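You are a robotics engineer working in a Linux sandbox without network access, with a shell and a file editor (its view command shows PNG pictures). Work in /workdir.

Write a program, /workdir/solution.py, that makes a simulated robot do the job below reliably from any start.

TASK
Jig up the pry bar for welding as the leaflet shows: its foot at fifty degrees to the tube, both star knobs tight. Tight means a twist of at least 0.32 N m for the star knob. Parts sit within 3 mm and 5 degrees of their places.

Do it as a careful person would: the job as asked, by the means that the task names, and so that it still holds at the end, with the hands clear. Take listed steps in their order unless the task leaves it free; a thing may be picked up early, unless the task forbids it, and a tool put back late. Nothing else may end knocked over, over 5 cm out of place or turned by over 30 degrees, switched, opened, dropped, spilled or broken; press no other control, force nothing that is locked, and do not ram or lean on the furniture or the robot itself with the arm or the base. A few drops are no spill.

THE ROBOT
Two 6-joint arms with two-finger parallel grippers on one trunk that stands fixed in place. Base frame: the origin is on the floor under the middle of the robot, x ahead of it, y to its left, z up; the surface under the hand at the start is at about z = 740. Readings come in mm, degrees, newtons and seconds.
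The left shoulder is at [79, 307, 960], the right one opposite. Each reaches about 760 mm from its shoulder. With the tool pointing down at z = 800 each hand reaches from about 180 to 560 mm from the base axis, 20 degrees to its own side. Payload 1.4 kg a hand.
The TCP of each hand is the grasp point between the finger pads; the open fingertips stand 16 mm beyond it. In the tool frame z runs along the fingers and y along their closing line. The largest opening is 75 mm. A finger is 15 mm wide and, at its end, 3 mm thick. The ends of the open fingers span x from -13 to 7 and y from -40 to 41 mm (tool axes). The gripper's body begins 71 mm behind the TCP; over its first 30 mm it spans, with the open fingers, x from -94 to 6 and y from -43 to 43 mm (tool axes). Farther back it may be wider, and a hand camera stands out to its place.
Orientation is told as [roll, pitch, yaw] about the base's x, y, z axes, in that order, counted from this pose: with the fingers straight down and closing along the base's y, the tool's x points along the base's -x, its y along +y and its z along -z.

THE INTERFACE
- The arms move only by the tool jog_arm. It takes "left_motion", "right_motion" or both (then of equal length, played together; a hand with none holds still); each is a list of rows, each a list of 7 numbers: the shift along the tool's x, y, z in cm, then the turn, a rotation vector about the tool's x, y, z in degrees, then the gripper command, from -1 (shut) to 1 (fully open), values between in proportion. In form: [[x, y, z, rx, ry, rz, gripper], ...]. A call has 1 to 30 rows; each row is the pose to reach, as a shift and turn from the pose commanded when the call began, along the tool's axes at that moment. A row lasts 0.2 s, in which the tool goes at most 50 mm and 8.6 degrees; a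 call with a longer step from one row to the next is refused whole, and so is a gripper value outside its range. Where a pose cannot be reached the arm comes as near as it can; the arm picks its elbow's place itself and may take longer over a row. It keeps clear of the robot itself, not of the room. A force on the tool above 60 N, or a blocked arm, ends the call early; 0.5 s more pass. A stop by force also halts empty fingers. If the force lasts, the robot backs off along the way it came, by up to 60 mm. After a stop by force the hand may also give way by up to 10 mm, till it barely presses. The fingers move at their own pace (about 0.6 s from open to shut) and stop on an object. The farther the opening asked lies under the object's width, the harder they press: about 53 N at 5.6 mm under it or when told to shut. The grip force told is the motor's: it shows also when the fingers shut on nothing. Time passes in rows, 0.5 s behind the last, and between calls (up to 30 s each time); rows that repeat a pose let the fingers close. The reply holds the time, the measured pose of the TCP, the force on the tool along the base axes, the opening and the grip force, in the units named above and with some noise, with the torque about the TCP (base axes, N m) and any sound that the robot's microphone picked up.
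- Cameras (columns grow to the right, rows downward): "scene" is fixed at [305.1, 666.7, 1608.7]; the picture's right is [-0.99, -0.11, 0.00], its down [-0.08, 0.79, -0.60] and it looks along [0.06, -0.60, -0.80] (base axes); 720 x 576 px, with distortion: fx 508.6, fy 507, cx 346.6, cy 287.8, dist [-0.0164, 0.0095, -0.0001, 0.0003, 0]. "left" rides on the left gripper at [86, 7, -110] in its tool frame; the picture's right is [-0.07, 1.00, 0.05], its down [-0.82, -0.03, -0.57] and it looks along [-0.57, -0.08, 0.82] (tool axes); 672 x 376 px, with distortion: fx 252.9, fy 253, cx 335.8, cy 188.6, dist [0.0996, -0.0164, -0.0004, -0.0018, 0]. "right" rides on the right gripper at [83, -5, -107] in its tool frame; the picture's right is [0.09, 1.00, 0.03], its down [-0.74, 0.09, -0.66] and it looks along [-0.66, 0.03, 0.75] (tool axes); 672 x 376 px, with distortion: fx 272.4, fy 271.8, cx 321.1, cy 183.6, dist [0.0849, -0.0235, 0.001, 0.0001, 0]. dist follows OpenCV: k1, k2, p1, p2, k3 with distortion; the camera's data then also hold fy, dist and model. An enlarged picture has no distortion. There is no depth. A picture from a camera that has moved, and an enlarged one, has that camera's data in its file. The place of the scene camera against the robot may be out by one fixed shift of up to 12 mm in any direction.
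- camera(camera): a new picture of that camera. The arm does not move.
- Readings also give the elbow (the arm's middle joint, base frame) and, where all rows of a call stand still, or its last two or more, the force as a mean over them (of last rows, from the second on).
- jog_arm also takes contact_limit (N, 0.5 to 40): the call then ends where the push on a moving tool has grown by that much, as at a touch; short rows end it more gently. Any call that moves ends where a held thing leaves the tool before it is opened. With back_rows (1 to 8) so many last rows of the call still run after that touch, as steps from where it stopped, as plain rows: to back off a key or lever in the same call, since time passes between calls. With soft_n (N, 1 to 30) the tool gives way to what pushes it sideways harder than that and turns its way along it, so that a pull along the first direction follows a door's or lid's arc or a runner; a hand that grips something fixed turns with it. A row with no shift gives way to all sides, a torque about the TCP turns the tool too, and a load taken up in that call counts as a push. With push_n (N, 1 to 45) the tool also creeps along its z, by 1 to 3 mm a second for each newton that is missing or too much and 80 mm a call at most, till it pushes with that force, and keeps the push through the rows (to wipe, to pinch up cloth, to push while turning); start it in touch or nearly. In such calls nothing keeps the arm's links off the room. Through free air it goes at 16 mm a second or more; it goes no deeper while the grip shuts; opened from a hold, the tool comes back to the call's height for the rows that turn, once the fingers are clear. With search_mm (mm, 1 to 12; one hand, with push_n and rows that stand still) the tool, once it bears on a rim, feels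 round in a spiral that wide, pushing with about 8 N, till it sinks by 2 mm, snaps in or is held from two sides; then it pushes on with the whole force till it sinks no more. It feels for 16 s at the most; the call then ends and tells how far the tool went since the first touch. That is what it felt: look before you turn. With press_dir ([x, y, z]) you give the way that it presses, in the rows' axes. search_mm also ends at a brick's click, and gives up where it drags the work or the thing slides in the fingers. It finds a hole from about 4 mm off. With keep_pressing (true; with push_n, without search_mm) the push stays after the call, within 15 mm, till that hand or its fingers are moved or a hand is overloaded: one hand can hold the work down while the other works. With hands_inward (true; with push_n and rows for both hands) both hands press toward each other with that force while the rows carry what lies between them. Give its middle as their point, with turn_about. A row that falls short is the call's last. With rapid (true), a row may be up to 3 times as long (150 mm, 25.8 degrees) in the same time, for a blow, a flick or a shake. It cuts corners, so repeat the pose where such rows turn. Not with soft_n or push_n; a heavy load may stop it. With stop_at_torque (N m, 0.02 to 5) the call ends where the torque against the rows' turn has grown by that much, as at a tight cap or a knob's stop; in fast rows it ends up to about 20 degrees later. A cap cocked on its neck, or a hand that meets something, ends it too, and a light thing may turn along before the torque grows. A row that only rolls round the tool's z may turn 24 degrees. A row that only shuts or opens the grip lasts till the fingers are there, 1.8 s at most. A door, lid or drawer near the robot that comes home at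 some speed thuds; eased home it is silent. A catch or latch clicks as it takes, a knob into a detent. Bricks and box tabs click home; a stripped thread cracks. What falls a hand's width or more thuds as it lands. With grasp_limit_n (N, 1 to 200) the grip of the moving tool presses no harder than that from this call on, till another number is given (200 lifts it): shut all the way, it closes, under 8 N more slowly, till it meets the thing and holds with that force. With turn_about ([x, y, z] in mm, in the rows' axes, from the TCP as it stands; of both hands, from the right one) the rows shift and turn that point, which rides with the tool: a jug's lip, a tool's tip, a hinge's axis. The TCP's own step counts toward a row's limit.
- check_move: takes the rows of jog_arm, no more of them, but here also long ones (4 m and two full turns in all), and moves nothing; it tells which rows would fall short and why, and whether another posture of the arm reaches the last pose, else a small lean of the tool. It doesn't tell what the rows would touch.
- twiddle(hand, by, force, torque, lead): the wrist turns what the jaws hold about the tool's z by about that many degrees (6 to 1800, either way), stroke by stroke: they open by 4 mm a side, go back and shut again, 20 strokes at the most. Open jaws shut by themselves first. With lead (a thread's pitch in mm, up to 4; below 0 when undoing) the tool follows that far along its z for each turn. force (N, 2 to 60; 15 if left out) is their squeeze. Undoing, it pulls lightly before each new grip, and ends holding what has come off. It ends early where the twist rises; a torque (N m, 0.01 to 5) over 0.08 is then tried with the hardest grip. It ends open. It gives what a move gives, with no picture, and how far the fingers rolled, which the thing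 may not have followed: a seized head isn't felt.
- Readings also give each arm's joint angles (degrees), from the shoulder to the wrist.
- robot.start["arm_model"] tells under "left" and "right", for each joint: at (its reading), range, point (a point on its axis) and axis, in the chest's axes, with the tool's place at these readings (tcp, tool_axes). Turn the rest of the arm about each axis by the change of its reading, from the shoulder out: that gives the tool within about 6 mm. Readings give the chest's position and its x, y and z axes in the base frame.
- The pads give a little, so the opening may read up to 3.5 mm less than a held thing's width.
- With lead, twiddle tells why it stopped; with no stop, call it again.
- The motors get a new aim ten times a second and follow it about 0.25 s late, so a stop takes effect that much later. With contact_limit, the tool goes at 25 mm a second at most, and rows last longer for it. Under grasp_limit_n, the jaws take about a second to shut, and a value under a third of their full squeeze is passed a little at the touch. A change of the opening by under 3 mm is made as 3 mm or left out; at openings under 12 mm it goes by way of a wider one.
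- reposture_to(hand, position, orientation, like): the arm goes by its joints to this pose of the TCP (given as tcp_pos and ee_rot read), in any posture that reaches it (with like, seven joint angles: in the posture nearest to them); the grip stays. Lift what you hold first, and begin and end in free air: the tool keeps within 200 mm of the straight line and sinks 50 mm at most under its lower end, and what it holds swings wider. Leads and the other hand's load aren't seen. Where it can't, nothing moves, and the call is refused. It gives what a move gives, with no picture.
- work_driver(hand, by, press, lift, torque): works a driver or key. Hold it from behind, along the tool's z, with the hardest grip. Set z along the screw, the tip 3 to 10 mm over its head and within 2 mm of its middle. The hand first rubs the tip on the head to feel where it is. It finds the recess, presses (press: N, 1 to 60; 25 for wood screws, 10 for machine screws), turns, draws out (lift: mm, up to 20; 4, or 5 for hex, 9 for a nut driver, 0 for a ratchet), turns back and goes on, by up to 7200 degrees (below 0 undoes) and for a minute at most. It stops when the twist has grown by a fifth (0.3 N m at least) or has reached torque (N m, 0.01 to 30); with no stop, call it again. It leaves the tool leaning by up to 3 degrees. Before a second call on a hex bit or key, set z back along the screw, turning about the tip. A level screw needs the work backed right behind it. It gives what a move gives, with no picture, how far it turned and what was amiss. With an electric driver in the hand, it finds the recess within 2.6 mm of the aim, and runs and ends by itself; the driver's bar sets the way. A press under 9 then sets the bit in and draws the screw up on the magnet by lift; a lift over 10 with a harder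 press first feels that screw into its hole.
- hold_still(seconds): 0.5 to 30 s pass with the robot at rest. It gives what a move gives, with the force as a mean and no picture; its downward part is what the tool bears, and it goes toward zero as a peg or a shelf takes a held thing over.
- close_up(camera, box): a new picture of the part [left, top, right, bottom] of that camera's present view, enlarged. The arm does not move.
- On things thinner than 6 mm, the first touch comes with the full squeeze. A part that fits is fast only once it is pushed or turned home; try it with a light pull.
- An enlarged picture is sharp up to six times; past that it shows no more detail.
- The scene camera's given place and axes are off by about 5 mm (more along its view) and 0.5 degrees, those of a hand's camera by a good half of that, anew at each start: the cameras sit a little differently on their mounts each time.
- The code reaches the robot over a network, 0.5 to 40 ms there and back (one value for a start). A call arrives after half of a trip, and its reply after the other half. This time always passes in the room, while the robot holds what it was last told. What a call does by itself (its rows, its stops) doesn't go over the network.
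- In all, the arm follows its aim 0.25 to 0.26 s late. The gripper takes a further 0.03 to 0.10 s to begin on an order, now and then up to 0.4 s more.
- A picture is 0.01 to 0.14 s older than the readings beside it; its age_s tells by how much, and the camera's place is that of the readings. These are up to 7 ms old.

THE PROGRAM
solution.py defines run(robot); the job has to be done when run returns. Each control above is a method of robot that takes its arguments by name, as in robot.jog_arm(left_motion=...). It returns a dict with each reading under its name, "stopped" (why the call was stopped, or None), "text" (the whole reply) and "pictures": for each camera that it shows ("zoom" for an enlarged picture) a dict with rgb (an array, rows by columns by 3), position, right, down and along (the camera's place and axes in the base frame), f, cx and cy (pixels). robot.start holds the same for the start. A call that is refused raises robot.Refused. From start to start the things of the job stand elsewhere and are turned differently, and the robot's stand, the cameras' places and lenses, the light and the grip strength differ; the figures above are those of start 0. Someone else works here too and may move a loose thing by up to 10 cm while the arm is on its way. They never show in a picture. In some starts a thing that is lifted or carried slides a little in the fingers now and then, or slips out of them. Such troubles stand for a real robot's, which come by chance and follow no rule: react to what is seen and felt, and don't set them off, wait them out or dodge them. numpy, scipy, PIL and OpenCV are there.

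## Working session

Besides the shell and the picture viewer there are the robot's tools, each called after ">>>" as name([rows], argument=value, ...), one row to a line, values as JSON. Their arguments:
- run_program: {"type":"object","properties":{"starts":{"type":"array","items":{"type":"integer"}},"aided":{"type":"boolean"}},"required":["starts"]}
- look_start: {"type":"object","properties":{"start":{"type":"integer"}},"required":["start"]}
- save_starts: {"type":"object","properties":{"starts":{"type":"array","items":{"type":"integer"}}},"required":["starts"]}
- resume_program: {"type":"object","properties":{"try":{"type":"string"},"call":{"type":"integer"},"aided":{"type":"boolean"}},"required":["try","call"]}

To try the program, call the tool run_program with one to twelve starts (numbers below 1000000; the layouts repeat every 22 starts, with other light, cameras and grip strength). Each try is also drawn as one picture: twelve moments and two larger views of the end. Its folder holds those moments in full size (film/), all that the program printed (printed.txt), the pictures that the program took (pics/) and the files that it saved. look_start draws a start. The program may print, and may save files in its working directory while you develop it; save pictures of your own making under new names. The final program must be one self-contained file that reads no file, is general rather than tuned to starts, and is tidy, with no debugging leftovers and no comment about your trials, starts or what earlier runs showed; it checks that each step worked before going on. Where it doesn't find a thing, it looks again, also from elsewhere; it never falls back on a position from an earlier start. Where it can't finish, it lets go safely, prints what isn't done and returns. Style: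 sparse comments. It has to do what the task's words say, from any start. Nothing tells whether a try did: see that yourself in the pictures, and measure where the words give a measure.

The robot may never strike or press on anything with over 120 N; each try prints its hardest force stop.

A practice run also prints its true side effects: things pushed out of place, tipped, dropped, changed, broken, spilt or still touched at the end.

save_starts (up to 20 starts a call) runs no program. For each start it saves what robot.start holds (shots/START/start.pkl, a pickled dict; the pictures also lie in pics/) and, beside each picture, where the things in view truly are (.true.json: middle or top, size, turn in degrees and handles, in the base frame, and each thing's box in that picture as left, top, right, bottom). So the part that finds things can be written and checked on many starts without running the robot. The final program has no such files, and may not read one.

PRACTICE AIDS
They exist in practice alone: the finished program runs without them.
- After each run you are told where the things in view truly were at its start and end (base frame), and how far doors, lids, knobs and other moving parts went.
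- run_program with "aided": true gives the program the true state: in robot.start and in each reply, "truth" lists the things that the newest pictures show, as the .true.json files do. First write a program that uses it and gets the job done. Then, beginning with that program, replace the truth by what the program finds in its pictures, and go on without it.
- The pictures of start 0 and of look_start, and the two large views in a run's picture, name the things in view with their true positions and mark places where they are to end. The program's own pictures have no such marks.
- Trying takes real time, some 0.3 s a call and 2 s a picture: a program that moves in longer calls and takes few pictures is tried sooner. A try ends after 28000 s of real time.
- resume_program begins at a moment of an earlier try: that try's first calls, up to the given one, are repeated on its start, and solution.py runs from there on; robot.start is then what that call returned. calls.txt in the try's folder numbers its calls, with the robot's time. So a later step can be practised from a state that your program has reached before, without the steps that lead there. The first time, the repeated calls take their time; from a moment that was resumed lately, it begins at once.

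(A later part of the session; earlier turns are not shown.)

```bash
cd /workdir && cat src/d_arm.py src/e_room.py
```

```text
# -------------------------------------------------------------------- arms

class Trouble(Exception):
    """A step did not go as planned."""


OPEN = 75.0
# How far the joints' zeros, the arm's foot, the camera's mount, the sag and the plate's size may be off.
ERROR_SPREAD = np.r_[0.8, 1, 1, 3.5, 2.5, 2.5, 20, 13, 10, 0.4, 0.6, 0.2, 3, 3, 3, 0.3, 0.3, 0.3, 0.1, 0.1, 0.3, 0.2, 1]
SAG = np.array([0.17, 0.15, 0.62, 0.48])
TRUNK_LEAN = -0.9 * Y
JOINT_PLAY = 0.09


class Arm:
    """One arm: its readings, its moves, and a model of where its hand truly is."""

    def __init__(self, robot, side):
        self.robot, self.side, self.sign = robot, side, 1 if side == "left" else -1
        self.base = np.round(robot.start["chest position"]) + (60, 300 * self.sign, 0)
        self.read(robot.start)
        self.aim, self.opening = self.q, OPEN
        picture = robot.start["pictures"][side]
        self.given_mount = inv(forward(self.base, self.q)) @ camera_pose(picture)
        self.lens = View(picture, np.eye(4), None)
        self.error = np.zeros(len(ERROR_SPREAD))
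        self.sightings, self.mount_fit = [], None
        self.load, self.grip = None, None
        housing = apply(self.given_mount, box((-12, 12), (-12, 12), (-26, 0)))
        self.fittings = MOTOR + Body.of(housing, rod((-16, 0, -121), housing.mean(0), 6))
        self.fitting_points, self.outline = self.fittings.skin(11), (jaws(OPEN) + self.fittings).skin(18)
        rays = at_height(np.stack(np.meshgrid(np.linspace(-1.05, 1.05, 43), np.linspace(-0.55, 0.55, 23)), -1), 1)
        hidden = jaws(OPEN).hides(apply(self.given_mount, 300 * rays.reshape(-1, 3)), self.given_mount[:3, 3], -4)
        self.window = np.float32(~hidden).reshape(rays.shape[:2])

    def read(self, reply):
        R = Rotation.from_euler("xyz", reply[self.side + "_ee_rot"], degrees=True).as_matrix()
        self.q = inverse(self.base, pose(reply[self.side + "_tcp_pos"], R @ np.diag([-1, 1, -1])))[0]
        self.width = reply[self.side + "_width"]
        self.reply = reply

    def read_picture(self, picture):
        """A picture tells the arm's posture afresh."""
        self.q = inverse(self.base, camera_pose(picture) @ inv(self.given_mount))[0]

    def foot(self, error):
        return pose(self.base + error[6:9], rot(TRUNK_LEAN + error[9:12]))

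    @staticmethod
    def flex(q, error):
        lift, elbow, pitch = np.moveaxis(np.radians(np.cumsum(q[..., 1:4], -1)), -1, 0)
        swing = np.radians(q[..., 4])
        hand = np.sin(pitch) * np.cos(swing)
        fore = np.sin(elbow - np.radians(FOREARM_BEND)) + 0.3 * hand - 1
        levers = np.stack([0 * lift, 1.5 * np.sin(lift) + fore, fore, hand, np.cos(pitch) * np.sin(swing), 0 * lift], -1)
        return error[:6] + levers * np.r_[0, SAG + error[18:22], 0]

    def tool_at(self, q, error=None):
        error = self.error if error is None else error
        return self.foot(error) @ forward(0 * X, q + self.flex(q, error))

    @property
    def tool(self):
        return self.tool_at(self.q)

    def mount(self, error=None):
        error = self.error if error is None else error
        return shifted(turned(self.given_mount, error[15:18], self.given_mount[:3, 3]), error[12:15])

    def joints(self, T):
        """The joint readings that truly bring the tool to these poses, and their margin to the joints' ends."""
        q, margin = inverse(0 * X, inv(self.foot(self.error)) @ T)
        q = q - self.flex(q, self.error)
        straight = (q[..., 2] - FOREARM_BEND - 8) / 2
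        return q, np.minimum(np.minimum(q - LOW, HIGH - q).min(-1), np.minimum(straight, margin + 4))

    def body(self, q=None, fittings=True):
        q = self.q if q is None else q
        frames = self.foot(self.error) @ np.array(link_frames(0 * X, q + self.flex(q, self.error)))
        hand = (jaws(self.width) + (self.fittings if fittings else Body())).moved(frames[-1])
        return sum((link.moved(frame) for link, frame in zip(LINKS, frames)), hand)

    def note(self, view, fit):
        """Keeps where a picture of a known thing shows the hand's camera to have been."""
        nudged = self.tool_at(view.q + JOINT_PLAY * np.eye(6)) @ inv(self.tool_at(view.q))
        play = np.c_[apply(nudged, [fit.centre])[:, 0] - fit.centre, rotvec(nudged)]
        whiten = np.linalg.inv(np.linalg.cholesky(fit.covariance + play.T @ play))
        self.sightings.append((view.q, inv(view.T) @ fit.motion, fit.centre, whiten))

    def note_fingers(self, views):
        """Finds the camera's place on the hand from where it sees the open fingers."""
        for view in views:
            view.T, view.robot_body = self.given_mount, Body()
        fingers = Thing("finger", finger_shape(OPEN), np.eye(4))
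        fit = Fit([fingers], views, spread=(6, 0.3), reaches=(9, 5, 2.5, 1))
        fit.covariance += np.diag(np.repeat((0.3, 0.3), 3) ** 2)
        self.mount_fit = fit if fit.support > 0.35 else None

    def calibrate(self, origin, size_spread=1e-5):
        """Fits the model to all sightings; returns by what factor the plate is larger than assumed."""
        q, seen, centres, whiten = (np.array(column) for column in zip(*self.sightings))

        def misses(x):
            error = x * ERROR_SPREAD
            cameras = self.tool_at(q, error) @ self.mount(error)
            cameras[:, :3, 3] = origin + (cameras[:, :3, 3] - origin) / (1 + error[-1] * size_spread)
            motion = cameras @ seen
            table = (whiten @ np.c_[apply(motion, centres[:, None])[:, 0] - centres, rotvec(motion)][..., None])[..., 0]
            if self.mount_fit:
                fit = self.mount_fit
                motion = self.mount(error) @ inv(self.given_mount) @ fit.motion
                miss = np.r_[apply(motion, fit.centre) - fit.centre, rotvec(motion)]
                table = np.vstack([table, np.linalg.solve(np.linalg.cholesky(fit.covariance), miss)])
            return table

        x = np.zeros(len(ERROR_SPREAD))
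        for tolerance in (1e7, 1e4, 500, 60, 25, 25):
            table = misses(x)
            weight = np.repeat(1 / (1 + (table ** 2).sum(1) / tolerance), 6)
            J = np.stack([(misses(x + step) - table).ravel() / 1e-3 for step in 1e-3 * np.eye(len(x))], 1)
            x = x - np.linalg.solve(J.T @ (J * weight[:, None]) + np.eye(len(x)), J.T @ (weight * table.ravel()) + x)
        self.error = x * ERROR_SPREAD
        return 1 + self.error[-1] * size_spread

    def send(self, path, openings=None, **options):
        """Plays joint waypoints, one a row; returns why the arm stopped early, if it did."""
        path = np.reshape(path, (-1, 6))
        openings = np.broadcast_to(self.opening if openings is None else openings, len(path))
        for rows in np.array_split(np.arange(len(path)), -(-len(path) // 30)):
            steps = inv(forward(self.base, self.aim)) @ forward(self.base, path[rows])
            motion = np.c_[steps[:, :3, 3] / 10, rotvec(steps), np.clip(2 * openings[rows] / OPEN - 1, -1, 1)]
            self.read(self.robot.jog_arm(**{self.side + "_motion": motion.tolist()}, **options))
            self.aim, self.opening = path[rows[-1]], openings[rows[-1]]
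            if self.reply["stopped"] or "push_n" in options or "soft_n" in options:
                self.aim = self.q
                return self.reply["stopped"]
        return None

    def rows(self, corners, step=45.0, turn=8.0):
        """Waypoints through the corners of a joint path that start and end gently."""
        fine = np.concatenate([np.linspace(a, b, 30) for a, b in zip([self.aim] + list(corners), corners)])
        tools = forward(self.base, fine)
        distance, angle = gap(tools[:-1], tools[1:])
        clock = np.r_[0, np.cumsum(np.maximum(distance / step, angle / turn) + 1e-9)]
        count = int(np.ceil(clock[-1] + 0.99))
        pace = np.r_[0.5, np.ones(count - 2), 0.5] if count > 1 else np.ones(1)
        times = np.cumsum(pace) / pace.sum() * clock[-1]
        return np.stack([np.interp(times, clock, column) for column in fine.T], 1)

    def move(self, corners, **options):
        stopped = self.send(self.rows(corners, *((30, 6) if self.load else ())), **options)
        if stopped:
            raise Trouble(f"the {self.side} arm was stopped: {stopped}")


# -------------------------------------------------------------------- room

BENCH_GUESS = 740.0
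AREA = np.array([(130.0, -580), (880, 800)])
WORK_RADIUS = 655.0
FINGER_SKIN = np.vstack([Body.of(FINGER[0]).skin(3.5), Body.of(*FINGER[1:]).skin(7)])
PALM_SKIN = PALM.skin(11)
LINK_SKINS = [link.skin(28) for link in LINKS]


def jaw_points(width):
    finger = FINGER_SKIN + Y * width / 2
    return np.vstack([finger, finger * (1, -1, 1), PALM_SKIN])


class Room:
    """The two arms, the cameras, and all that is known to stand on the bench."""

    def __init__(self, robot):
        self.robot, self.rng = robot, np.random.default_rng(0)
        self.arms = [Arm(robot, "left"), Arm(robot, "right")]
        picture = robot.start["pictures"]["scene"]
        self.scene = View(picture, camera_pose(picture), None)
        self.bench = BENCH_GUESS
        self.plate, self.leaflet, self.fixtures, self.parts = None, None, [], []
        self.berths, self.shapes = {}, {}

    def other(self, arm):
        return self.arms[arm is self.arms[0]]

    def things(self, *left_out):
        """Everything that is known to stand on the bench."""
        left_out += tuple(arm.load for arm in self.arms)
        return [thing for thing in self.fixtures + self.parts if thing not in left_out]

    def standing(self, *left_out):
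        return Body(solid for thing in self.things(*left_out) for solid in thing.body.solids)

    def top_at(self, spot):
        """The height of the bench, board or plate under a spot."""
        heights = self.bench + np.arange(0.5, 32)
        solid = sum((thing.body for thing in self.fixtures), Body()).distance(at_height(spot[:2]) + heights[:, None] * Z) < 0
        return self.bench + solid.sum()

    def in_the_way_of(self, arm):
        other = self.other(arm)
        carried = other.load.shape.body.moved(other.tool @ other.grip) if other.load else Body()
        return self.standing() + other.body() + carried + TRUNK

    def elbow_room(self, points):
        """How far points lie inside the space that is free of walls: round the robot, and round the jig."""
        xy, side = points[..., :2], self.scene.eye[1]
        own = np.min([xy[..., 1] - min(-440, side), max(440, side) - xy[..., 1], 480 - xy[..., 0]], 0)
        return np.maximum(own, WORK_RADIUS - norm(xy - self.plate.T[:2, 3])) if self.plate else own

    def clearance(self, arm, q, obstacles, floor=None, limit=40.0):
        """How far the arm and its load stay from everything, itself included, in each of these postures."""
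        q = np.reshape(q, (-1, 6))
        frames = arm.foot(arm.error) @ np.array(link_frames(0 * X, q + arm.flex(q, arm.error)))
        outline = np.vstack([arm.outline, apply(arm.grip, arm.load.shape.skin)]) if arm.load else arm.outline
        hand = apply(frames[-1], outline)
        points = np.concatenate([hand] + [apply(frames[i], LINK_SKINS[i]) for i in (2, 3)], 1)
        gaps = [obstacles.distance(points, limit).min(1), self.elbow_room(points).min(1) + 25,
                points[..., 2].min(1) - (self.bench if floor is None else floor)]
        far_out = hand[:, norm(outline + TOOL) > 80]
        gaps += [LINKS[i].distance(apply(inv(frames[i]), far_out), limit).min(1) + 15 for i in range(3)]
        wrist_reach = (inv(frames[0]) @ frames[4])[:, 0, 3]
        return np.min(gaps + [wrist_reach - 50], 0)

    def travel(self, arm, goal, margin=25.0):
        """Takes the arm to a posture along a path that touches nothing."""
        obstacles, start = self.in_the_way_of(arm), arm.q
        ends = arm.tool_at(np.array([start, goal]))
        snug = np.minimum(self.clearance(arm, [start, goal], obstacles), margin)
        known = {}

        def free(a, b):
            key = a.tobytes() + b.tobytes()
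            if key not in known:
                q = np.linspace(a, b, 3 + int(np.abs(b - a) @ (6, 6, 5, 3, 3, 2) / 25))
                distance, angle = gap(ends[:, None], arm.tool_at(q)[None])
                need = np.minimum(snug[:, None] - 3 + 0.12 * distance + 0.1 * angle, margin).min(0)
                known[key] = (self.clearance(arm, q, obstacles) >= need).all()
            return known[key]

        def raised(q, T, height):
            up, spare = arm.joints(shifted(T, height * Z))
            return up if spare > 1 else np.clip(q - (0, height / 7, 0, 0, 0, 0), LOW + 2, HIGH - 2)

        def routes():
            yield [goal]
            for height in (50, 110, 180):
                yield [raised(start, ends[0], height), raised(goal, ends[1], height), goal]
            for attempt in range(150):
                share = self.rng.uniform(0, 1, 6)
                via = start + share * (goal - start) + (0, -20, 5, 0, 0, 0) + self.rng.normal(0, 8 + attempt / 5, 6)
                heights = self.rng.choice([0, 50, 110], 2)
                yield [raised(start, ends[0], heights[0]), np.clip(via, np.maximum(LOW, (-999, -999, 25, -999, -999, -999)) + 4, HIGH - 4),
                       raised(goal, ends[1], heights[1]), goal]

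        for route in routes():
            if all(free(a, b) for a, b in zip([start] + route, route)):
                return arm.move(route)
        raise Trouble(f"the {arm.side} arm finds no free path")

    def choose_berth(self, arm, spots):
        """A posture clear of the work that hides few of these spots from the scene camera."""
        q = self.rng.uniform((0, -70, 70, 0, 0, -60), (135, 45, 160, 82, 0, 60), (500, 6)) * (arm.sign, 1, 1, 1, 1, 1)
        q = np.vstack([self.berths.get(arm, q[0]), q])
        hand = apply(arm.tool_at(q), arm.outline)
        compact = (norm((hand - arm.base)[..., :2]).max(1) < 400) & (hand[..., 0].max(1) < 330)
        aside = ((hand[..., 1] * arm.sign).min(1) > 400) & bool(self.plate)
        q = q[compact | aside]
        q = q[self.clearance(arm, q, self.standing() + TRUNK, self.bench + 130) > 35][:70]
        hidden = [arm.body(posture).hides(spots, self.scene.eye, -15).mean() for posture in q]
        return q[np.argmin(hidden + np.minimum(norm(q - arm.q), 50) / 2000 + np.abs(q[:, 0] - 60 * arm.sign) / 3000)]

    def clear_view(self, spots):
        for arm in self.arms:
            self.berths[arm] = self.choose_berth(arm, spots)
            self.park(arm)

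    def park(self, arm):
        if np.abs(arm.q - self.berths[arm]).max() > 3:
            self.travel(arm, self.berths[arm])

    def picture(self, arm, frame):
        """A close-up by an arm's camera, or by the scene camera if no arm is given."""
        reply = self.robot.close_up(camera=arm.side if arm else "scene", box=[float(v) for v in np.ravel(frame)])
        if arm:
            arm.read_picture(reply["pictures"]["zoom"])
        robot_body = sum((a.body(fittings=a is not arm) for a in self.arms), TRUNK)
        return View(reply["pictures"]["zoom"], self.camera(arm).T, robot_body, arm)

    def camera(self, arm):
        if arm is None:
            return self.scene
        arm.lens.T = arm.tool @ arm.mount()
        return arm.lens

    def picture_of(self, arm, points, border=8.0):
        """A close-up of these points with a border in mm, or None if the camera does not face them."""
        lens = self.camera(arm)
        pixels = lens.project(points)
        border = border * lens.f / norm(points - lens.eye).min() + 3
        low, high = np.clip([pixels.min(0) - border, pixels.max(0) + border], 0, lens.size)
        if (high - low).min() < border:
            return None
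        half = lens.size / 2 * max(((high - low) / lens.size).max(), 1 / 7)
        middle = np.clip((low + high) / 2, half, lens.size - half)
        return self.picture(arm, [middle - half, middle + half])

    def viewpoints(self, arm, target, distance, slant, count=1500, above=17.0):
        """Postures in which the hand's camera sees the target over its fingers."""
        angles = self.rng.uniform((-180, 180 - slant[1], -180), (180, 180 - slant[0], 180), (count, 3))
        R = Rotation.from_euler("ZYZ", angles, degrees=True).as_matrix()
        cameras = pose(target - R[..., 2] * self.rng.uniform(*distance, (count, 1)), R @ rot(-above * X))
        q, margin = arm.joints(cameras @ inv(arm.mount()))
        return q[margin > 5]

    def go_to_first(self, arm, postures, floor):
        """Goes to the first of these postures that is free and can be reached."""
        obstacles = self.in_the_way_of(arm)
        free = (q for q in postures[:150] if self.clearance(arm, q, obstacles, floor)[0] > 30)
        for q in itertools.islice(free, 3):
            try:
                self.travel(arm, q)
                return True
            except Trouble:
                continue
        return False

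    def outlook(self, arm, cameras, spots):
        """What the hand's camera, from each of these poses, would tell about each spot, as a 3 x 3 matrix."""
        local, rays = apply(inv(cameras), spots), spots - cameras[:, None, :3, 3]
        free = lookup(arm.window, (local[..., :2] / np.maximum(local[..., 2:], 1) + (1.05, 0.55)) * 20)
        way = unit(rays)
        weight = free * np.minimum(250 / norm(rays), 1.2) ** 2 * np.interp(-way[..., 2], (0.5, 0.75, 0.97, 1), (0, 1, 1, 0.5))
        return weight[..., None, None] * (np.eye(3) - way[..., None] * way[..., None, :])

    def tour(self, arm, spots, count, distance, floor, knowledge):
        """Takes the hand's camera to places that show the spots from many sides, and halts at each."""
        aims = spots[self.rng.integers(len(spots), size=8000)]
        q = self.viewpoints(arm, aims, distance, (5, 50), len(aims))
        q = q[np.abs(q[:, 4]) < 50][:400]
        q = q[self.clearance(arm, q, self.in_the_way_of(arm), floor) > 30] if len(q) else q
        outlooks, chosen = self.outlook(arm, arm.tool_at(q) @ arm.mount(), spots) if len(q) else [], []
        for _ in range(min(count, len(q))):
            best = np.log(np.linalg.det(knowledge + outlooks)).sum(1).argmax()
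            knowledge += outlooks[best]
            outlooks[best] = 0
            chosen.append(q[best])
        while chosen:
            chosen.sort(key=lambda posture: -norm((posture - arm.q) * (2, 1, 1, 1, 1, 1)))
            if self.go_to_first(arm, [chosen.pop()], floor):
                yield

    def likely_spots(self, count):
        side = self.rng.normal((0, 380, 0), (150, 130, 0), (count, 3)) * self.rng.choice([-1, 1], (count, 1))
        spots = at_height(self.plate.T[:2, 3], self.bench + 20) + side @ self.leaflet.T[:3, :3].T
        return spots[((spots[:, :2] > AREA[0]) & (spots[:, :2] < AREA[1])).all(1)]

    def survey(self):
        """Pictures of the bench on both sides of the plate."""
        spots = self.likely_spots(300)
        xs, ys = np.linspace(*AREA[:, 0], 3), np.linspace(*AREA[:, 1], 5)
        views = [self.picture_of(None, box(x, y, [self.bench + 20]), 0) for x in zip(xs, xs[1:]) for y in zip(ys, ys[1:])]
        knowledge = np.tile(0.3 * np.eye(3), (len(spots), 1, 1))
        for arm in self.arms:
            for _ in self.tour(arm, spots, 8, (220, 340), self.bench + 85, knowledge):
                views.append(self.picture(arm, [(0, 0), arm.lens.size]))
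            self.park(arm)
        return [view for view in views if view]

    def spot_plate(self):
        """A fit of the plate, at its drawn size, to the scene camera's picture."""
        height = BENCH_GUESS + PLATE_TOP
        for xs, ys in (((270, 720), (-220, 470)), ((180, 760), (-450, 200)), ((180, 760), (0, 700))) * 2:
            self.clear_view(self.rng.uniform((xs[0], ys[0], height), (xs[1], ys[1], height), (200, 3)))
            view = self.picture_of(None, box(xs, ys, [height]))
            guesses = plate_guesses(view, height) if view else []
            if len(guesses):
                fit = self.refit_plate(seek_plate(view, guesses, 1.0, self.rng))
                if fit.found[0] > 250 and fit.support > 0.5:
                    return fit
        raise Trouble("the jig plate is not to be seen")

    def refit_plate(self, rough):
        view = self.picture_of(None, apply(rough.T, MARK_POINTS))
        return Fit([Plate(rough.T, 1.0)], [view], spread=(20, 5), reaches=(6, 3, 1.5)) if view else rough

    def level_on(self, fit):
        """Levels the room's frame on the plate; its size follows from the guessed height until the arms know better."""
        eye = self.scene.eye
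        scale = (eye[2] - BENCH_GUESS - PLATE_TOP) / (eye[2] - fit.T[2, 3])
        seen = pose(eye + (fit.T[:3, 3] - eye) * scale, fit.T[:3, :3])
        level = pose(seen[:3, 3]) @ spin(heading(seen[:3, 0]))
        self.scene.T, fit.T = level @ inv(seen) @ self.scene.T, level @ inv(seen) @ fit.T
        self.plate = Plate(level, scale)
        whole = self.picture(None, [(0, 0), self.scene.size])
        self.leaflet = seek_leaflet(whole, at_height(level[:2, 3], self.bench), self.rng)
        self.fixtures = [self.plate, self.leaflet]

    def find_plate(self):
        fit = self.spot_plate()
        self.level_on(fit)
        self.clear_view(np.vstack([apply(self.plate.T, MARK_POINTS[::2]), self.likely_spots(150)]))
        self.level_on(max(fit, self.refit_plate(fit), key=lambda each: each.found[0]))

    def sight_plate(self, arm, lost=False):
        """Looks at the plate through the hand's camera and improves the arm's model by it."""
        plate = self.plate
        view = self.picture_of(arm, apply(plate.T, MARK_POINTS * plate.scale), 40 if lost else 5)
        if view is None:
            return None
        if lost:
            turns, shifts = self.rng.normal(0, 3.2, (6000, 3)), self.rng.normal(0, 8, (6000, 3))
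            share = self.rng.uniform(0, 1.5, (6000, 1))
            guesses = shifted(turned(plate.T, turns * share, arm.tool[:3, 3]), shifts * share)
            fit = seek_plate(view, guesses, plate.scale, self.rng)
            fit.motion = fit.T @ inv(plate.T)
        else:
            fit = Fit([plate], [view], self.standing(), (3, 1), (3, 1.5, 1))
        if fit.found[0] < (300 if lost else 80) or fit.support < 0.45:
            return None
        arm.note(view, fit)
        return fit

    def learn_arms(self):
        """Looks at the plate from several sides to learn each arm's errors and the plate's size."""
        origin, factors = self.plate.T[:3, 3], []
        for arm in self.arms:
            tried, fingers = [], []
            while len(arm.sightings) < 8 and len(tried) < 16:
                q = self.viewpoints(arm, origin, (230, 400), (5, 50), 4000, 12)
                q = q[np.abs(q[:, 4]) < 55]
                novelty = norm((q[:, None] - tried) * (2, 1, 1, 1, 1.5, 0.6)).min(1) if tried else -norm(q[:, 4:])
                order = np.argsort(-novelty)
                reached = self.go_to_first(arm, q[order], self.bench + 75)
                tried.append(arm.q if reached else q[order[0]])
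                if reached and self.sight_plate(arm, lost=True):
                    if len(fingers) < 3:
                        fingers.append(self.picture_of(arm, apply(arm.tool, box((-30, 6), (-48, 48), (-12, 16))), 4))
                        arm.note_fingers(fingers)
                    factor = arm.calibrate(origin, 0.015)
            if len(arm.sightings) < 4:
                raise Trouble(f"the {arm.side} hand's camera does not find the plate")
            factors.append(factor)
            self.park(arm)
        return factors

    def rescale(self, factor):
        origin = self.plate.T[:3, 3]

        def grown(T):
            return pose(origin + (T[:3, 3] - origin) * factor, T[:3, :3])

        self.scene.T = grown(self.scene.T)
        self.plate = self.fixtures[0] = Plate(self.plate.T, self.plate.scale * factor)
        self.bench = origin[2] - PLATE_TOP * self.plate.scale
        self.shapes = part_shapes(self.plate.scale)
        for arm in self.arms:
            arm.sightings = [(q, inv(grown(inv(seen))), *rest) for q, seen, *rest in arm.sightings]
            arm.calibrate(origin)

    def recalibrate(self, views, landmarks):
        """Improves the arms' models by what these pictures show of known things."""
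        for arm in self.arms:
            own = [view for view in views if view.arm is arm]
            for view, thing in itertools.product(own, landmarks):
                fit = Fit([thing], [view], self.standing(thing), (8, 1.5), (12, 6, 3, 1.5))
                if fit.found[0] > 400 and fit.support > 0.5:
                    arm.note(view, fit)
            arm.calibrate(self.plate.T[:3, 3])
            for view in own:
                view.T = arm.tool_at(view.q) @ arm.mount()
```

```bash
cd /workdir && cat src/f_search.py; cat dev/t7.py dev/lib.py dev/rec.py dev/sv.py dev/cache.py dev/t5.py
```

```text
# ------------------------------------------------------------ finding things

MERIT = operator.attrgetter("merit")


def best_views(views, centre, radius, cover, count=6):
    """The pictures that show a place best, each from another side."""
    spots = centre + at_height(np.vstack([circle(radius, 6), circle(radius / 2, 6)]))
    ranked, chosen = [], []
    for view in views:
        inside, ray = view.inside(view.project(spots), 6), view.eye - centre
        if inside.any():
            seen = inside & ~(cover + view.robot_body).hides(spots + 25 * unit(ray), view.eye)
            ranked.append((seen.mean() * min(view.f / norm(ray), 1.6) * min(unit(ray)[2] / 0.6, 1) ** 2, view, inside))
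    for quality, view, inside in sorted(ranked, key=lambda row: -row[0]):
        shown = np.any([inside & False] + [other for earlier, other in chosen if norm(earlier.eye - view.eye) < 3], 0)
        if quality > 0.2 and (inside & ~shown).mean() > 0.2:
            chosen.append((view, inside))
    return [view for view, _ in chosen[:count]]


def plausible(shape, floor, known, centre):
    """A penalty for poses that sink into something or hang in the air."""
    near = known.between(centre, centre + Z, shape.radius + 60)
    probes = shape.skin[distinct(shape.skin, 30, shape.radius / 2.5)]

    def penalty(poses):
        points = apply(poses, probes)
        lowest = np.minimum(points[..., 2] - floor, near.distance(points, 20)).min(1)
        return 0.02 * np.maximum(-lowest - 3, 0) + 0.005 * np.clip(lowest - 5, 0, 15)

    return penalty


def resting_poses(room, shape, spot, leeway, count):
    """Random poses near a spot, most of them lying flat on whatever is there."""
    rng = room.rng
    rests, tilts = (np.array(column) for column in zip(*shape.rests))
    R = rests[rng.choice(len(rests), count, p=tilts / tilts.sum()), :3, :3]
    R[::4], R[1::4] = rot(rng.normal(0, 300, (len(R[::4]), 3))), np.eye(3)
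    R[::3] = rot(rng.normal(0, 10, (len(R[::3]), 3))) @ R[::3]
    R = rot(rng.uniform(0, 360, (count, 1)) * Z) @ R
    poses = pose(spot + rng.normal(0, leeway, (count, 3)) - R @ shape.centre, R)
    lowest = (poses[:, 2, :3] @ shape.corners.T).min(1) + poses[:, 2, 3]
    poses[1::2, 2, 3] += room.top_at(spot) - lowest[1::2]
    return poses


def match(room, kind, shape, poses, views, known):
    """The best fit of a thing that can be reached from some rough poses; its merit tells how sure it is."""
    centres = apply(poses, [shape.centre])[:, 0]
    spot, turn = centres.mean(0), min(300 / shape.radius, 10)
    leeway = 15 + np.percentile(norm(centres - spot), 90)
    gallery = Gallery(kind, shape, spot, best_views(views, spot, shape.radius, known), known, leeway)
    penalty = plausible(shape, room.bench, known, spot)
    stages = [(70, 25, 3.5, 1.3 * turn), (35, 30, 2.5, turn), (16, 40, 1.6, 0.7 * turn), (8, 50, 1, 0.4 * turn),
              (3, 60, 0.6, 0.25 * turn)]
    poses, scores = climb(lambda tried: gallery.score(tried) - penalty(tried), poses, stages, room.rng, shape)
    things = [Thing(kind, shape, T) for T in poses]
    for thing, score in zip(things, scores):
        if score > max(0.12, 0.85 * scores[0]):
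            near = best_views(views, thing.centre, shape.radius, known)
            fit = Fit([thing], near, known, slack=1.0)
            thing.T = fit.T
            sunk = (known.distance(apply(fit.T, shape.filling[0][:100])) < -2).mean()
            support = fit.found.sum() / (fit.expected.sum() + 0.6 * shape.aspects[3].mean())
            thing.merit = support + 0.4 * min(score, 0.5) - 2 * sunk - max(0.3 - thing.paint_share(near, known), 0)
    return max(things, key=MERIT)


KIT = {"block": 1, "strap": 2, "saddle": 2, "pin": 3, "tube": 1, "knob": 2, "chill": 1, "foot": 1, "sleeve": 1}


class Search:
    """Looks for things in some pictures of a part of the bench."""

    def __init__(self, room, views, area=AREA):
        self.room, self.views = room, views
        low, high = at_height(area[0], room.bench - 4), at_height(area[1], room.bench + 104)
        self.evidence = Evidence(views, low, high, room.leaflet.body)
        for thing in room.things(room.leaflet):
            self.evidence.explain(thing)

    def within(self, reach, height=-9.0):
        """A test for spots that lie over or near the things known so far."""
        known, bench = self.room.standing(self.room.leaflet), self.room.bench

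        def test(spots):
            near = known.distance(at_height(spots[:, :2], bench + 10), reach + 1) < reach
            return near & (np.minimum(known.distance(spots, 15), spots[:, 2] - bench) > height) if height > 0 else near

        return test

    def proposals(self, kind, shape, reach):
        """Sets of rough poses: at blobs of the thing's colour, at dark holes, and along level edges."""
        room, evidence, wanted = self.room, self.evidence, self.within(reach)
        if kind in COLOURS:
            for spot in evidence.blobs(COLOURS[kind], shape.radius, wanted, 10):
                yield resting_poses(room, shape, spot, 3 + shape.radius / 7, int(4 * shape.radius ** 2))
        if shape.mouths:
            for spot in evidence.blobs(hollow, 14, self.within(reach, 10), 20):
                R = rot(room.rng.normal(0, 6, (2000, 3))) @ rot(room.rng.uniform(0, 360, (2000, 1)) * Z)
                yield pose(spot + room.rng.normal(0, (1.5, 1.5, 4), (2000, 3)) - R @ shape.mouths[1], R)
        rests = [T for T, tilt in shape.rests if tilt > 12] + [np.eye(4)]
        flips = turned(np.eye(4), np.array([0 * X, 180 * X, 180 * Y, 180 * Z]), shape.centre)
        for T in evidence.level_poses(shape, rests, room.bench + np.r_[-4, 45], wanted, 12, room.rng):
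            yield T @ flips
        if kind not in COLOURS:
            for spot in evidence.blobs(dusky, min(shape.radius, 50), self.within(reach, 10), 8):
                yield resting_poses(room, shape, spot, 3 + shape.radius / 7, 15000)

    def part(self, kind, reach, sure):
        """The likeliest further part of a kind, no farther than the reach from the things known."""
        room, shape = self.room, self.room.shapes[kind]
        best, known = Thing(kind, shape, room.plate.T), room.standing()
        for poses in self.proposals(kind, shape, reach):
            thing = match(room, kind, shape, poses, self.views, known)
            if 0.45 < thing.merit < 0.85:
                again = match(room, kind, shape, resting_poses(room, shape, thing.centre, 7, 6000), self.views, known)
                thing = max(thing, again, key=MERIT)
            best = max(best, thing, key=MERIT)
            if best.merit > sure:
                break
        return best

    def board(self, shapes, sure):
        """Finds a board, of one of these shapes, that lies flat on the bench."""
        room, known, flat = self.room, self.room.standing(), np.diag([0.01, 0.01, 100, 1e4, 1e4, 0.1])
        for _ in range(3):
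            found = []
            for shape in shapes:
                heights = room.bench + np.r_[-6, 6]
                seeds = self.evidence.level_poses(shape, [np.eye(4)], heights, self.within(400), 4, room.rng)
                for T, turn in itertools.product(seeds, (0, 180)):
                    board = Thing("board", shape, pose(at_height(T[:2, 3], room.bench)) @ spin(heading(T[:3, 0]) + turn))
                    views = best_views(self.views, board.centre, 120, known)
                    fit = Fit([board], views, known, flat, (10, 5, 2), [3.0 * bool(view.arm) for view in views])
                    board.T, board.merit = fit.T, fit.found.sum() / (fit.expected.sum() + 1000)
                    found += [board] * int(board.merit > sure)
            if found:
                return self.accept(max(found, key=MERIT), room.fixtures)
        return None

    def accept(self, thing, among):
        among.append(thing)
        self.evidence.explain(thing)
        return thing

    def parts(self, sure):
        """Adds the missing parts that it is sure of; returns the best guesses for the others."""
        guesses = []
        for reach in (150, 400):
            guesses = []
            for kind in missing_kinds(self.room):
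                if not any(guess.kind == kind for guess in guesses):
                    thing = self.part(kind, reach, sure)
                    self.accept(thing, self.room.parts) if thing.merit > sure else guesses.append(thing)
        return guesses


def missing_kinds(room):
    return [kind for kind, count in KIT.items() for _ in range(count - sum(part.kind == kind for part in room.parts))]
from cache import *
from scipy.optimize import least_squares
A=[dict(a,n=str(n)+a['n']) for n in(48,46,49) for a in pickle.load(open('/workdir/runs/017_start%d/sweep.pkl'%n,'rb'))]
A+=[a for a in pickle.load(open('/tmp/sight.pkl','rb')) if a['n'] in('47r','53r','61r','59r','44r','57r')]
def comp(q,shift,cap,lam,w,mode):
    fr=link_frames(0*X,q); ax=[f[:,:3,:3]@a for f,a in zip(fr,(Z,Y,Y,Y,X,Z))]
    J=np.stack([np.c_[np.cross(a,fr[-1][:,:3,3]-f[:,:3,3]),w*a] for f,a in zip(fr,ax)],-1)
    d=np.degrees(np.linalg.solve(np.swapaxes(J,1,2)@J+lam**2*np.eye(6),(np.r_[shift,0,0,0]@J)[...,None])[...,0])
    n=np.abs(d).max(1) if mode=='max' else norm(d); return d*np.minimum(1,cap/np.maximum(n,1e-9))[:,None]
def fit(a,cap,lam,w,mode,at=0,ss=2):
    q,seen,c,W=(np.array(x) for x in zip(*a['s'])); sp=np.r_[ERROR_SPREAD,ss,ss,ss]; sp[12:15]=.5; sp[6:9]=4; sp[11]=.4
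    def res(x):
        e=x*sp; qq=q+Arm.flex(q,e); qq=qq+comp(qq if at else q,e[23:26]+(4.19*e[3],-.77*e[5],-.77*e[3]),cap,lam,w,mode); m=a['fm']
        m=inv(a['M'])@pose(a['base']+e[6:9],rot(TRUNK_LEAN+e[9:12]))@forward(0*X,qq)@shifted(turned(m,e[15:18],m[:3,3]),e[12:15])@seen; return np.c_[apply(m,c[:,None])[:,0]-c,rotvec(m)]
    r=least_squares(lambda x:np.r_[(W@res(x)[...,None]).ravel(),x],np.zeros(len(sp)),xtol=1e-3,ftol=1e-3); return 2*r.cost,np.sqrt((norm(res(r.x)[:,:3])**2).mean()),r.x*sp
def go(v):
    r=[fit(a,*v) for a in A]; return '%s %d %s %s'%(v,sum(x[0] for x in r),[round(x[0]) for x in r],np.array([x[1] for x in r]).round(1))
if __name__=='__main__':
    print('\n'.join(pmap(go,[(99,0,1000,'max'),(8.6,0,1000,'max'),(8.6,0,1000,'max',1),(7.5,0,1000,'max'),(9.5,0,1000,'max'),(10.5,0,1000,'norm'),(8.6,10,1000,'max'),(8.6,20,1000,'max'),(8.6,30,1000,'max'),(8.6,50,1000,'max'),(8.6,20,200,'max'),(8.6,20,1000,'max',0,6),(8.6,20,1000,'max',0,.5),(7,20,1000,'max')])))
import os; os.environ.setdefault('OMP_NUM_THREADS','1'); os.environ.setdefault('OPENBLAS_NUM_THREADS','1')
import sys,glob,pickle,time; sys.path.insert(0,'/workdir/dev')
for _f in sorted(glob.glob('/workdir/src/*.py')): exec(compile(open(_f).read(),_f,'exec'))
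from rec import load,rdir
from mont import mont,rd
from truth import truth
np.set_printoptions(precision=2,suppress=True,linewidth=200)
import pickle, time, os, numpy as np, cv2
class Rec:
    """Wraps the robot and appends every call with its reply to rec.pkl (pictures as png)."""
    def __init__(s, robot):
        s._r=robot; s.start=robot.start; s.Refused=robot.Refused; s._f=open('rec.pkl','wb'); s.n=0; s.real=0
        s._put('start',{},robot.start)
    def _put(s,name,kw,r):
        if isinstance(r,dict):
            r=dict(r); r['pictures']={k:dict(p,rgb=cv2.imencode('.png',p['rgb'])[1]) for k,p in r.get('pictures',{}).items()}
        pickle.dump((name,kw,r),s._f); s._f.flush()
    def __getattr__(s,name):
        fn=getattr(s._r,name)
        def call(**kw):
            s.n+=1; t=time.time()
            try: r=fn(**kw)
            except s.Refused as e:
                s._put(name,kw,'REFUSED '+str(e)); raise
            s.real+=time.time()-t
            s._put(name,kw,r); s.last=r; return r
        return call
def load(d, decode=True):
    out=[]
    with open(os.path.join(d,'rec.pkl'),'rb') as f:
        while True:
            try: name,kw,r=pickle.load(f)
            except (EOFError,pickle.UnpicklingError): break
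            if decode and isinstance(r,dict):
                for p in r['pictures'].values(): p['rgb']=cv2.imdecode(p['rgb'],1)
            out.append((name,kw,r))
    return out
def rdir(n):
    import glob
    return glob.glob('/workdir/runs/%03d_*'%int(n))[0]
class End(BaseException): pass
class Replay:
    """Feeds a recording back to the program; ends where the program asks for something else."""
    class Refused(Exception): pass
    def __init__(s,d,stop=10**9,strict=True):
        s.L=load(d,False); s.n=0; s.stop=stop; s.strict=strict; s.start=s._get(0); s.real=0
    def _get(s,i):
        r=s.L[i][2]
        if isinstance(r,str): raise s.Refused(r)
        s.last=dict(r,pictures={k:dict(p,rgb=cv2.imdecode(p['rgb'],1)) for k,p in r['pictures'].items()}); return s.last
    def __getattr__(s,name):
        def call(**kw):
            if s.n+1>=min(len(s.L),s.stop+1): raise End('end at %d'%s.n)
            n,k,_=s.L[s.n+1]
            same=n==name and k.keys()==kw.keys() and all(k[a]==kw[a] if isinstance(k[a],str) else (not s.strict or np.shape(k[a])==np.shape(kw[a]) and np.allclose(k[a],kw[a],atol=8 if a=='box' else .3)) for a in k)
            if not same: raise End('diverged at %d: %s %s'%(s.n+1,name,n))
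            s.n+=1; return s._get(s.n)
        return call
from lib import *
from rec import *
class Stub: pass
def survey(d):
    """Room, views and truth (in the room's frame) of a recorded survey."""
    D=pickle.load(open(d+'/survey.pkl','rb')); L=load(d,False); r=Stub(); r.start=dict(L[0][2],pictures={k:dict(p,rgb=cv2.imdecode(p['rgb'],1)) for k,p in L[0][2]['pictures'].items()})
    R=Room(r); R.scene.T=D['scene']; R.plate=Plate(*D['plate']); R.fixtures=[R.plate,Thing('leaflet',leaflet_shape(D.get('lscale',1)),D['leaflet'])]; R.leaflet=R.fixtures[1]; R.bench=R.plate.T[2,3]-PLATE_TOP*R.plate.scale
    for a,s in zip(R.arms,D['arms']): a.error=s['error']; a.sightings=s['sightings']
    V=[]
    for v in D['views']:
        for a,q,w in zip(R.arms,v['qs'],v['ws']): a.q,a.width=q,w
        arm={a.side:a for a in R.arms}.get(v['side'])
        w=View(dict(v,rgb=cv2.imdecode(v['png'],1)),R.camera(arm).T,sum((a.body(fittings=a is not arm) for a in R.arms),TRUNK)); w.tag=v['tag']; w.arm=arm; V.append(w)
        if arm: w.q,w.width=arm.q,arm.width
    fs=[]
    for a in R.arms:
        a.note_fingers([v for v in V if v.tag=='finger' and v.arm is a and v.width>70]); a.error*=0; a.calibrate(R.plate.T[:3,3],.015); fs.append(a.calibrate(R.plate.T[:3,3],.015))
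    R.fs=np.array(fs)*R.plate.scale*400; R.rescale(np.mean(fs))
    for v in V: v.T=v.arm.tool_at(v.q)@v.arm.mount() if v.arm else R.scene.T
    T=[]
    for _,_,r in L[::-1]:
        for t in r.get('truth',[]):
            if not any(o['name']==t['name'] and norm(np.subtract(o['centre'],t['centre']))<12 for o in T): T.append(dict(t))
    pl=[t for t in T if t['name']=='jig plate'][0]; s=pl['size'][0]/400
    M=R.plate.T@inv(pose(np.add(pl['centre'],[0,0,-15.7*s]))@spin(pl['yaw']))
    K={'stop pin':'pin','tube saddle':'saddle','clamp strap':'strap','copper chill block':'chill','angle block':'block','handle tube':'tube','steel sleeve':'sleeve','forged bar foot':'foot','star knob':'knob'}
    for t in T: t['c']=apply(M,t['centre']); t['kind']=K.get(t['name'],t['name'])
    R.true_scale=s
    return R,V,T
def draw(im,v,thing,col=(255,0,255),T=None):
    T=thing.T if T is None else T; i,_=thing.shape.visible(apply(inv(T),v.eye)); s=thing.shape
    a=v.project(apply(T,s.points[i]-s.tangents[i]*s.lengths[i,None]*.3)); b=v.project(apply(T,s.points[i]+s.tangents[i]*s.lengths[i,None]*.3))
    for p,q in zip(a,b):
        if np.abs(p).max()<3000: cv2.line(im,tuple(int(x*16) for x in p),tuple(int(x*16) for x in q),col,1,cv2.LINE_AA,4)
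    return im
def drawbody(im,v,body,col=(0,255,255)):
    for c,_ in body.solids:
        if ((c-v.eye)@v.T[:3,2]).min()>5: cv2.polylines(im,[cv2.convexHull((v.project(c)*16).astype(np.int32))],True,col,1,cv2.LINE_AA,4)
    return im
def crop(v,c,r,things=(),size=170):
    import copy
    m=v.project(c); k=size/(2*r*v.f/((c-v.eye)@v.T[:3,2]))
    im=cv2.warpAffine(v.rgb if k>.7 else cv2.GaussianBlur(v.rgb,(0,0),.4/k),np.array([[k,0,size/2-k*m[0]],[0,k,size/2-k*m[1]]]),(size,size),flags=cv2.INTER_CUBIC); w=copy.copy(v); w.f=v.f*k; w.middle=(v.middle-m)*k+size/2
    for t,col in zip(things,[(255,0,255),(0,255,255),(0,255,0)]*9): draw(im,w,t,col)
    return im
from sv import *
DS=sorted(os.path.dirname(p) for p in glob.glob('/workdir/runs/01[56]*/survey.pkl'))
def tc(S): return (S.corners.min(0)+S.corners.max(0))/2
def pmap(f,xs):
    import multiprocessing as mp
    with mp.Pool(2) as p: return p.map(f,xs,1)
def cal(d):
    R,V,T=survey(d); V=[v for v in V if v.tag in('scene','full')]
    t=[t for t in T if t['kind']=='jig parts board'][0]; S=jig_board_shape(R.plate.scale); SV=[v for v in V if v.tag=='scene']
    f=max((Fit([Thing('b',S,pose(np.r_[t['c'][:2],R.bench])@spin(t['yaw']+y))],SV,Body(),np.diag([.01,.01,100,1e4,1e4,.1]),(10,5,2,1)) for y in (90,270)),key=lambda f:f.support); B=Thing('jig board',S,f.T)
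    R.fixtures.append(B); R.recalibrate(V,[R.plate,B]); o=R.plate.T[:3,3]; dy=wrap(heading(B.centre-o)-heading(t['c']-o))
    for t in T: t['c']=o+rot(dy*Z)@(t['c']-o)
    return R,V,T
cv2.setNumThreads(1)
from cache import *
def go(d):
    R,V,T=cal(d); JB=R.fixtures.pop(); t0=time.time(); S=Search(R,V); out=[]; F=[]
    b=S.board([JB.shape],.45); out.append('JB %.0f %.0f %.2f'%(*gap(b.T,JB.T),b.merit) if b else 'NOJB')
    b=S.board([bar_board_shape(s) for s in (.95,1,1.06)],.33); t=[t for t in T if t['kind']=='bar parts board'][0]; out.append('BB %.0f %.2f'%(norm((b.centre-t['c'])[:2]),b.merit) if b else 'NOBB')
    G=S.parts(.72)
    for f in R.parts+G:
        k=f.kind; ts=[t for t in T if t['kind']==k]; e=[norm(apply(f.T,tc(f.shape))-t['c']) for t in ts]; j=np.argmin(e); ok=e[j]<8 and abs(wrap(angle_between(f.T[:3,2],Z)-ts[j]['tilt'],180 if k=='sleeve' else 360))<12
        if f in G or not ok: out.append('%s %s %.0f %.2f'%('guess' if f in G else 'BAD',k,e[j],f.merit))
    pickle.dump(dict(fixtures=R.fixtures,parts=[(p.kind,p.T) for p in R.parts+G],err=[a.error for a in R.arms],T=T),open('/tmp/world_%s.pkl'%d[-2:],'wb'))
    return d[-2:]+' '+' '.join(out)+' %.0fs'%(time.time()-t0)
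print('\n'.join(pmap(go,[d for d in DS if d[-2:] in sys.argv[1:]] or DS)))
```

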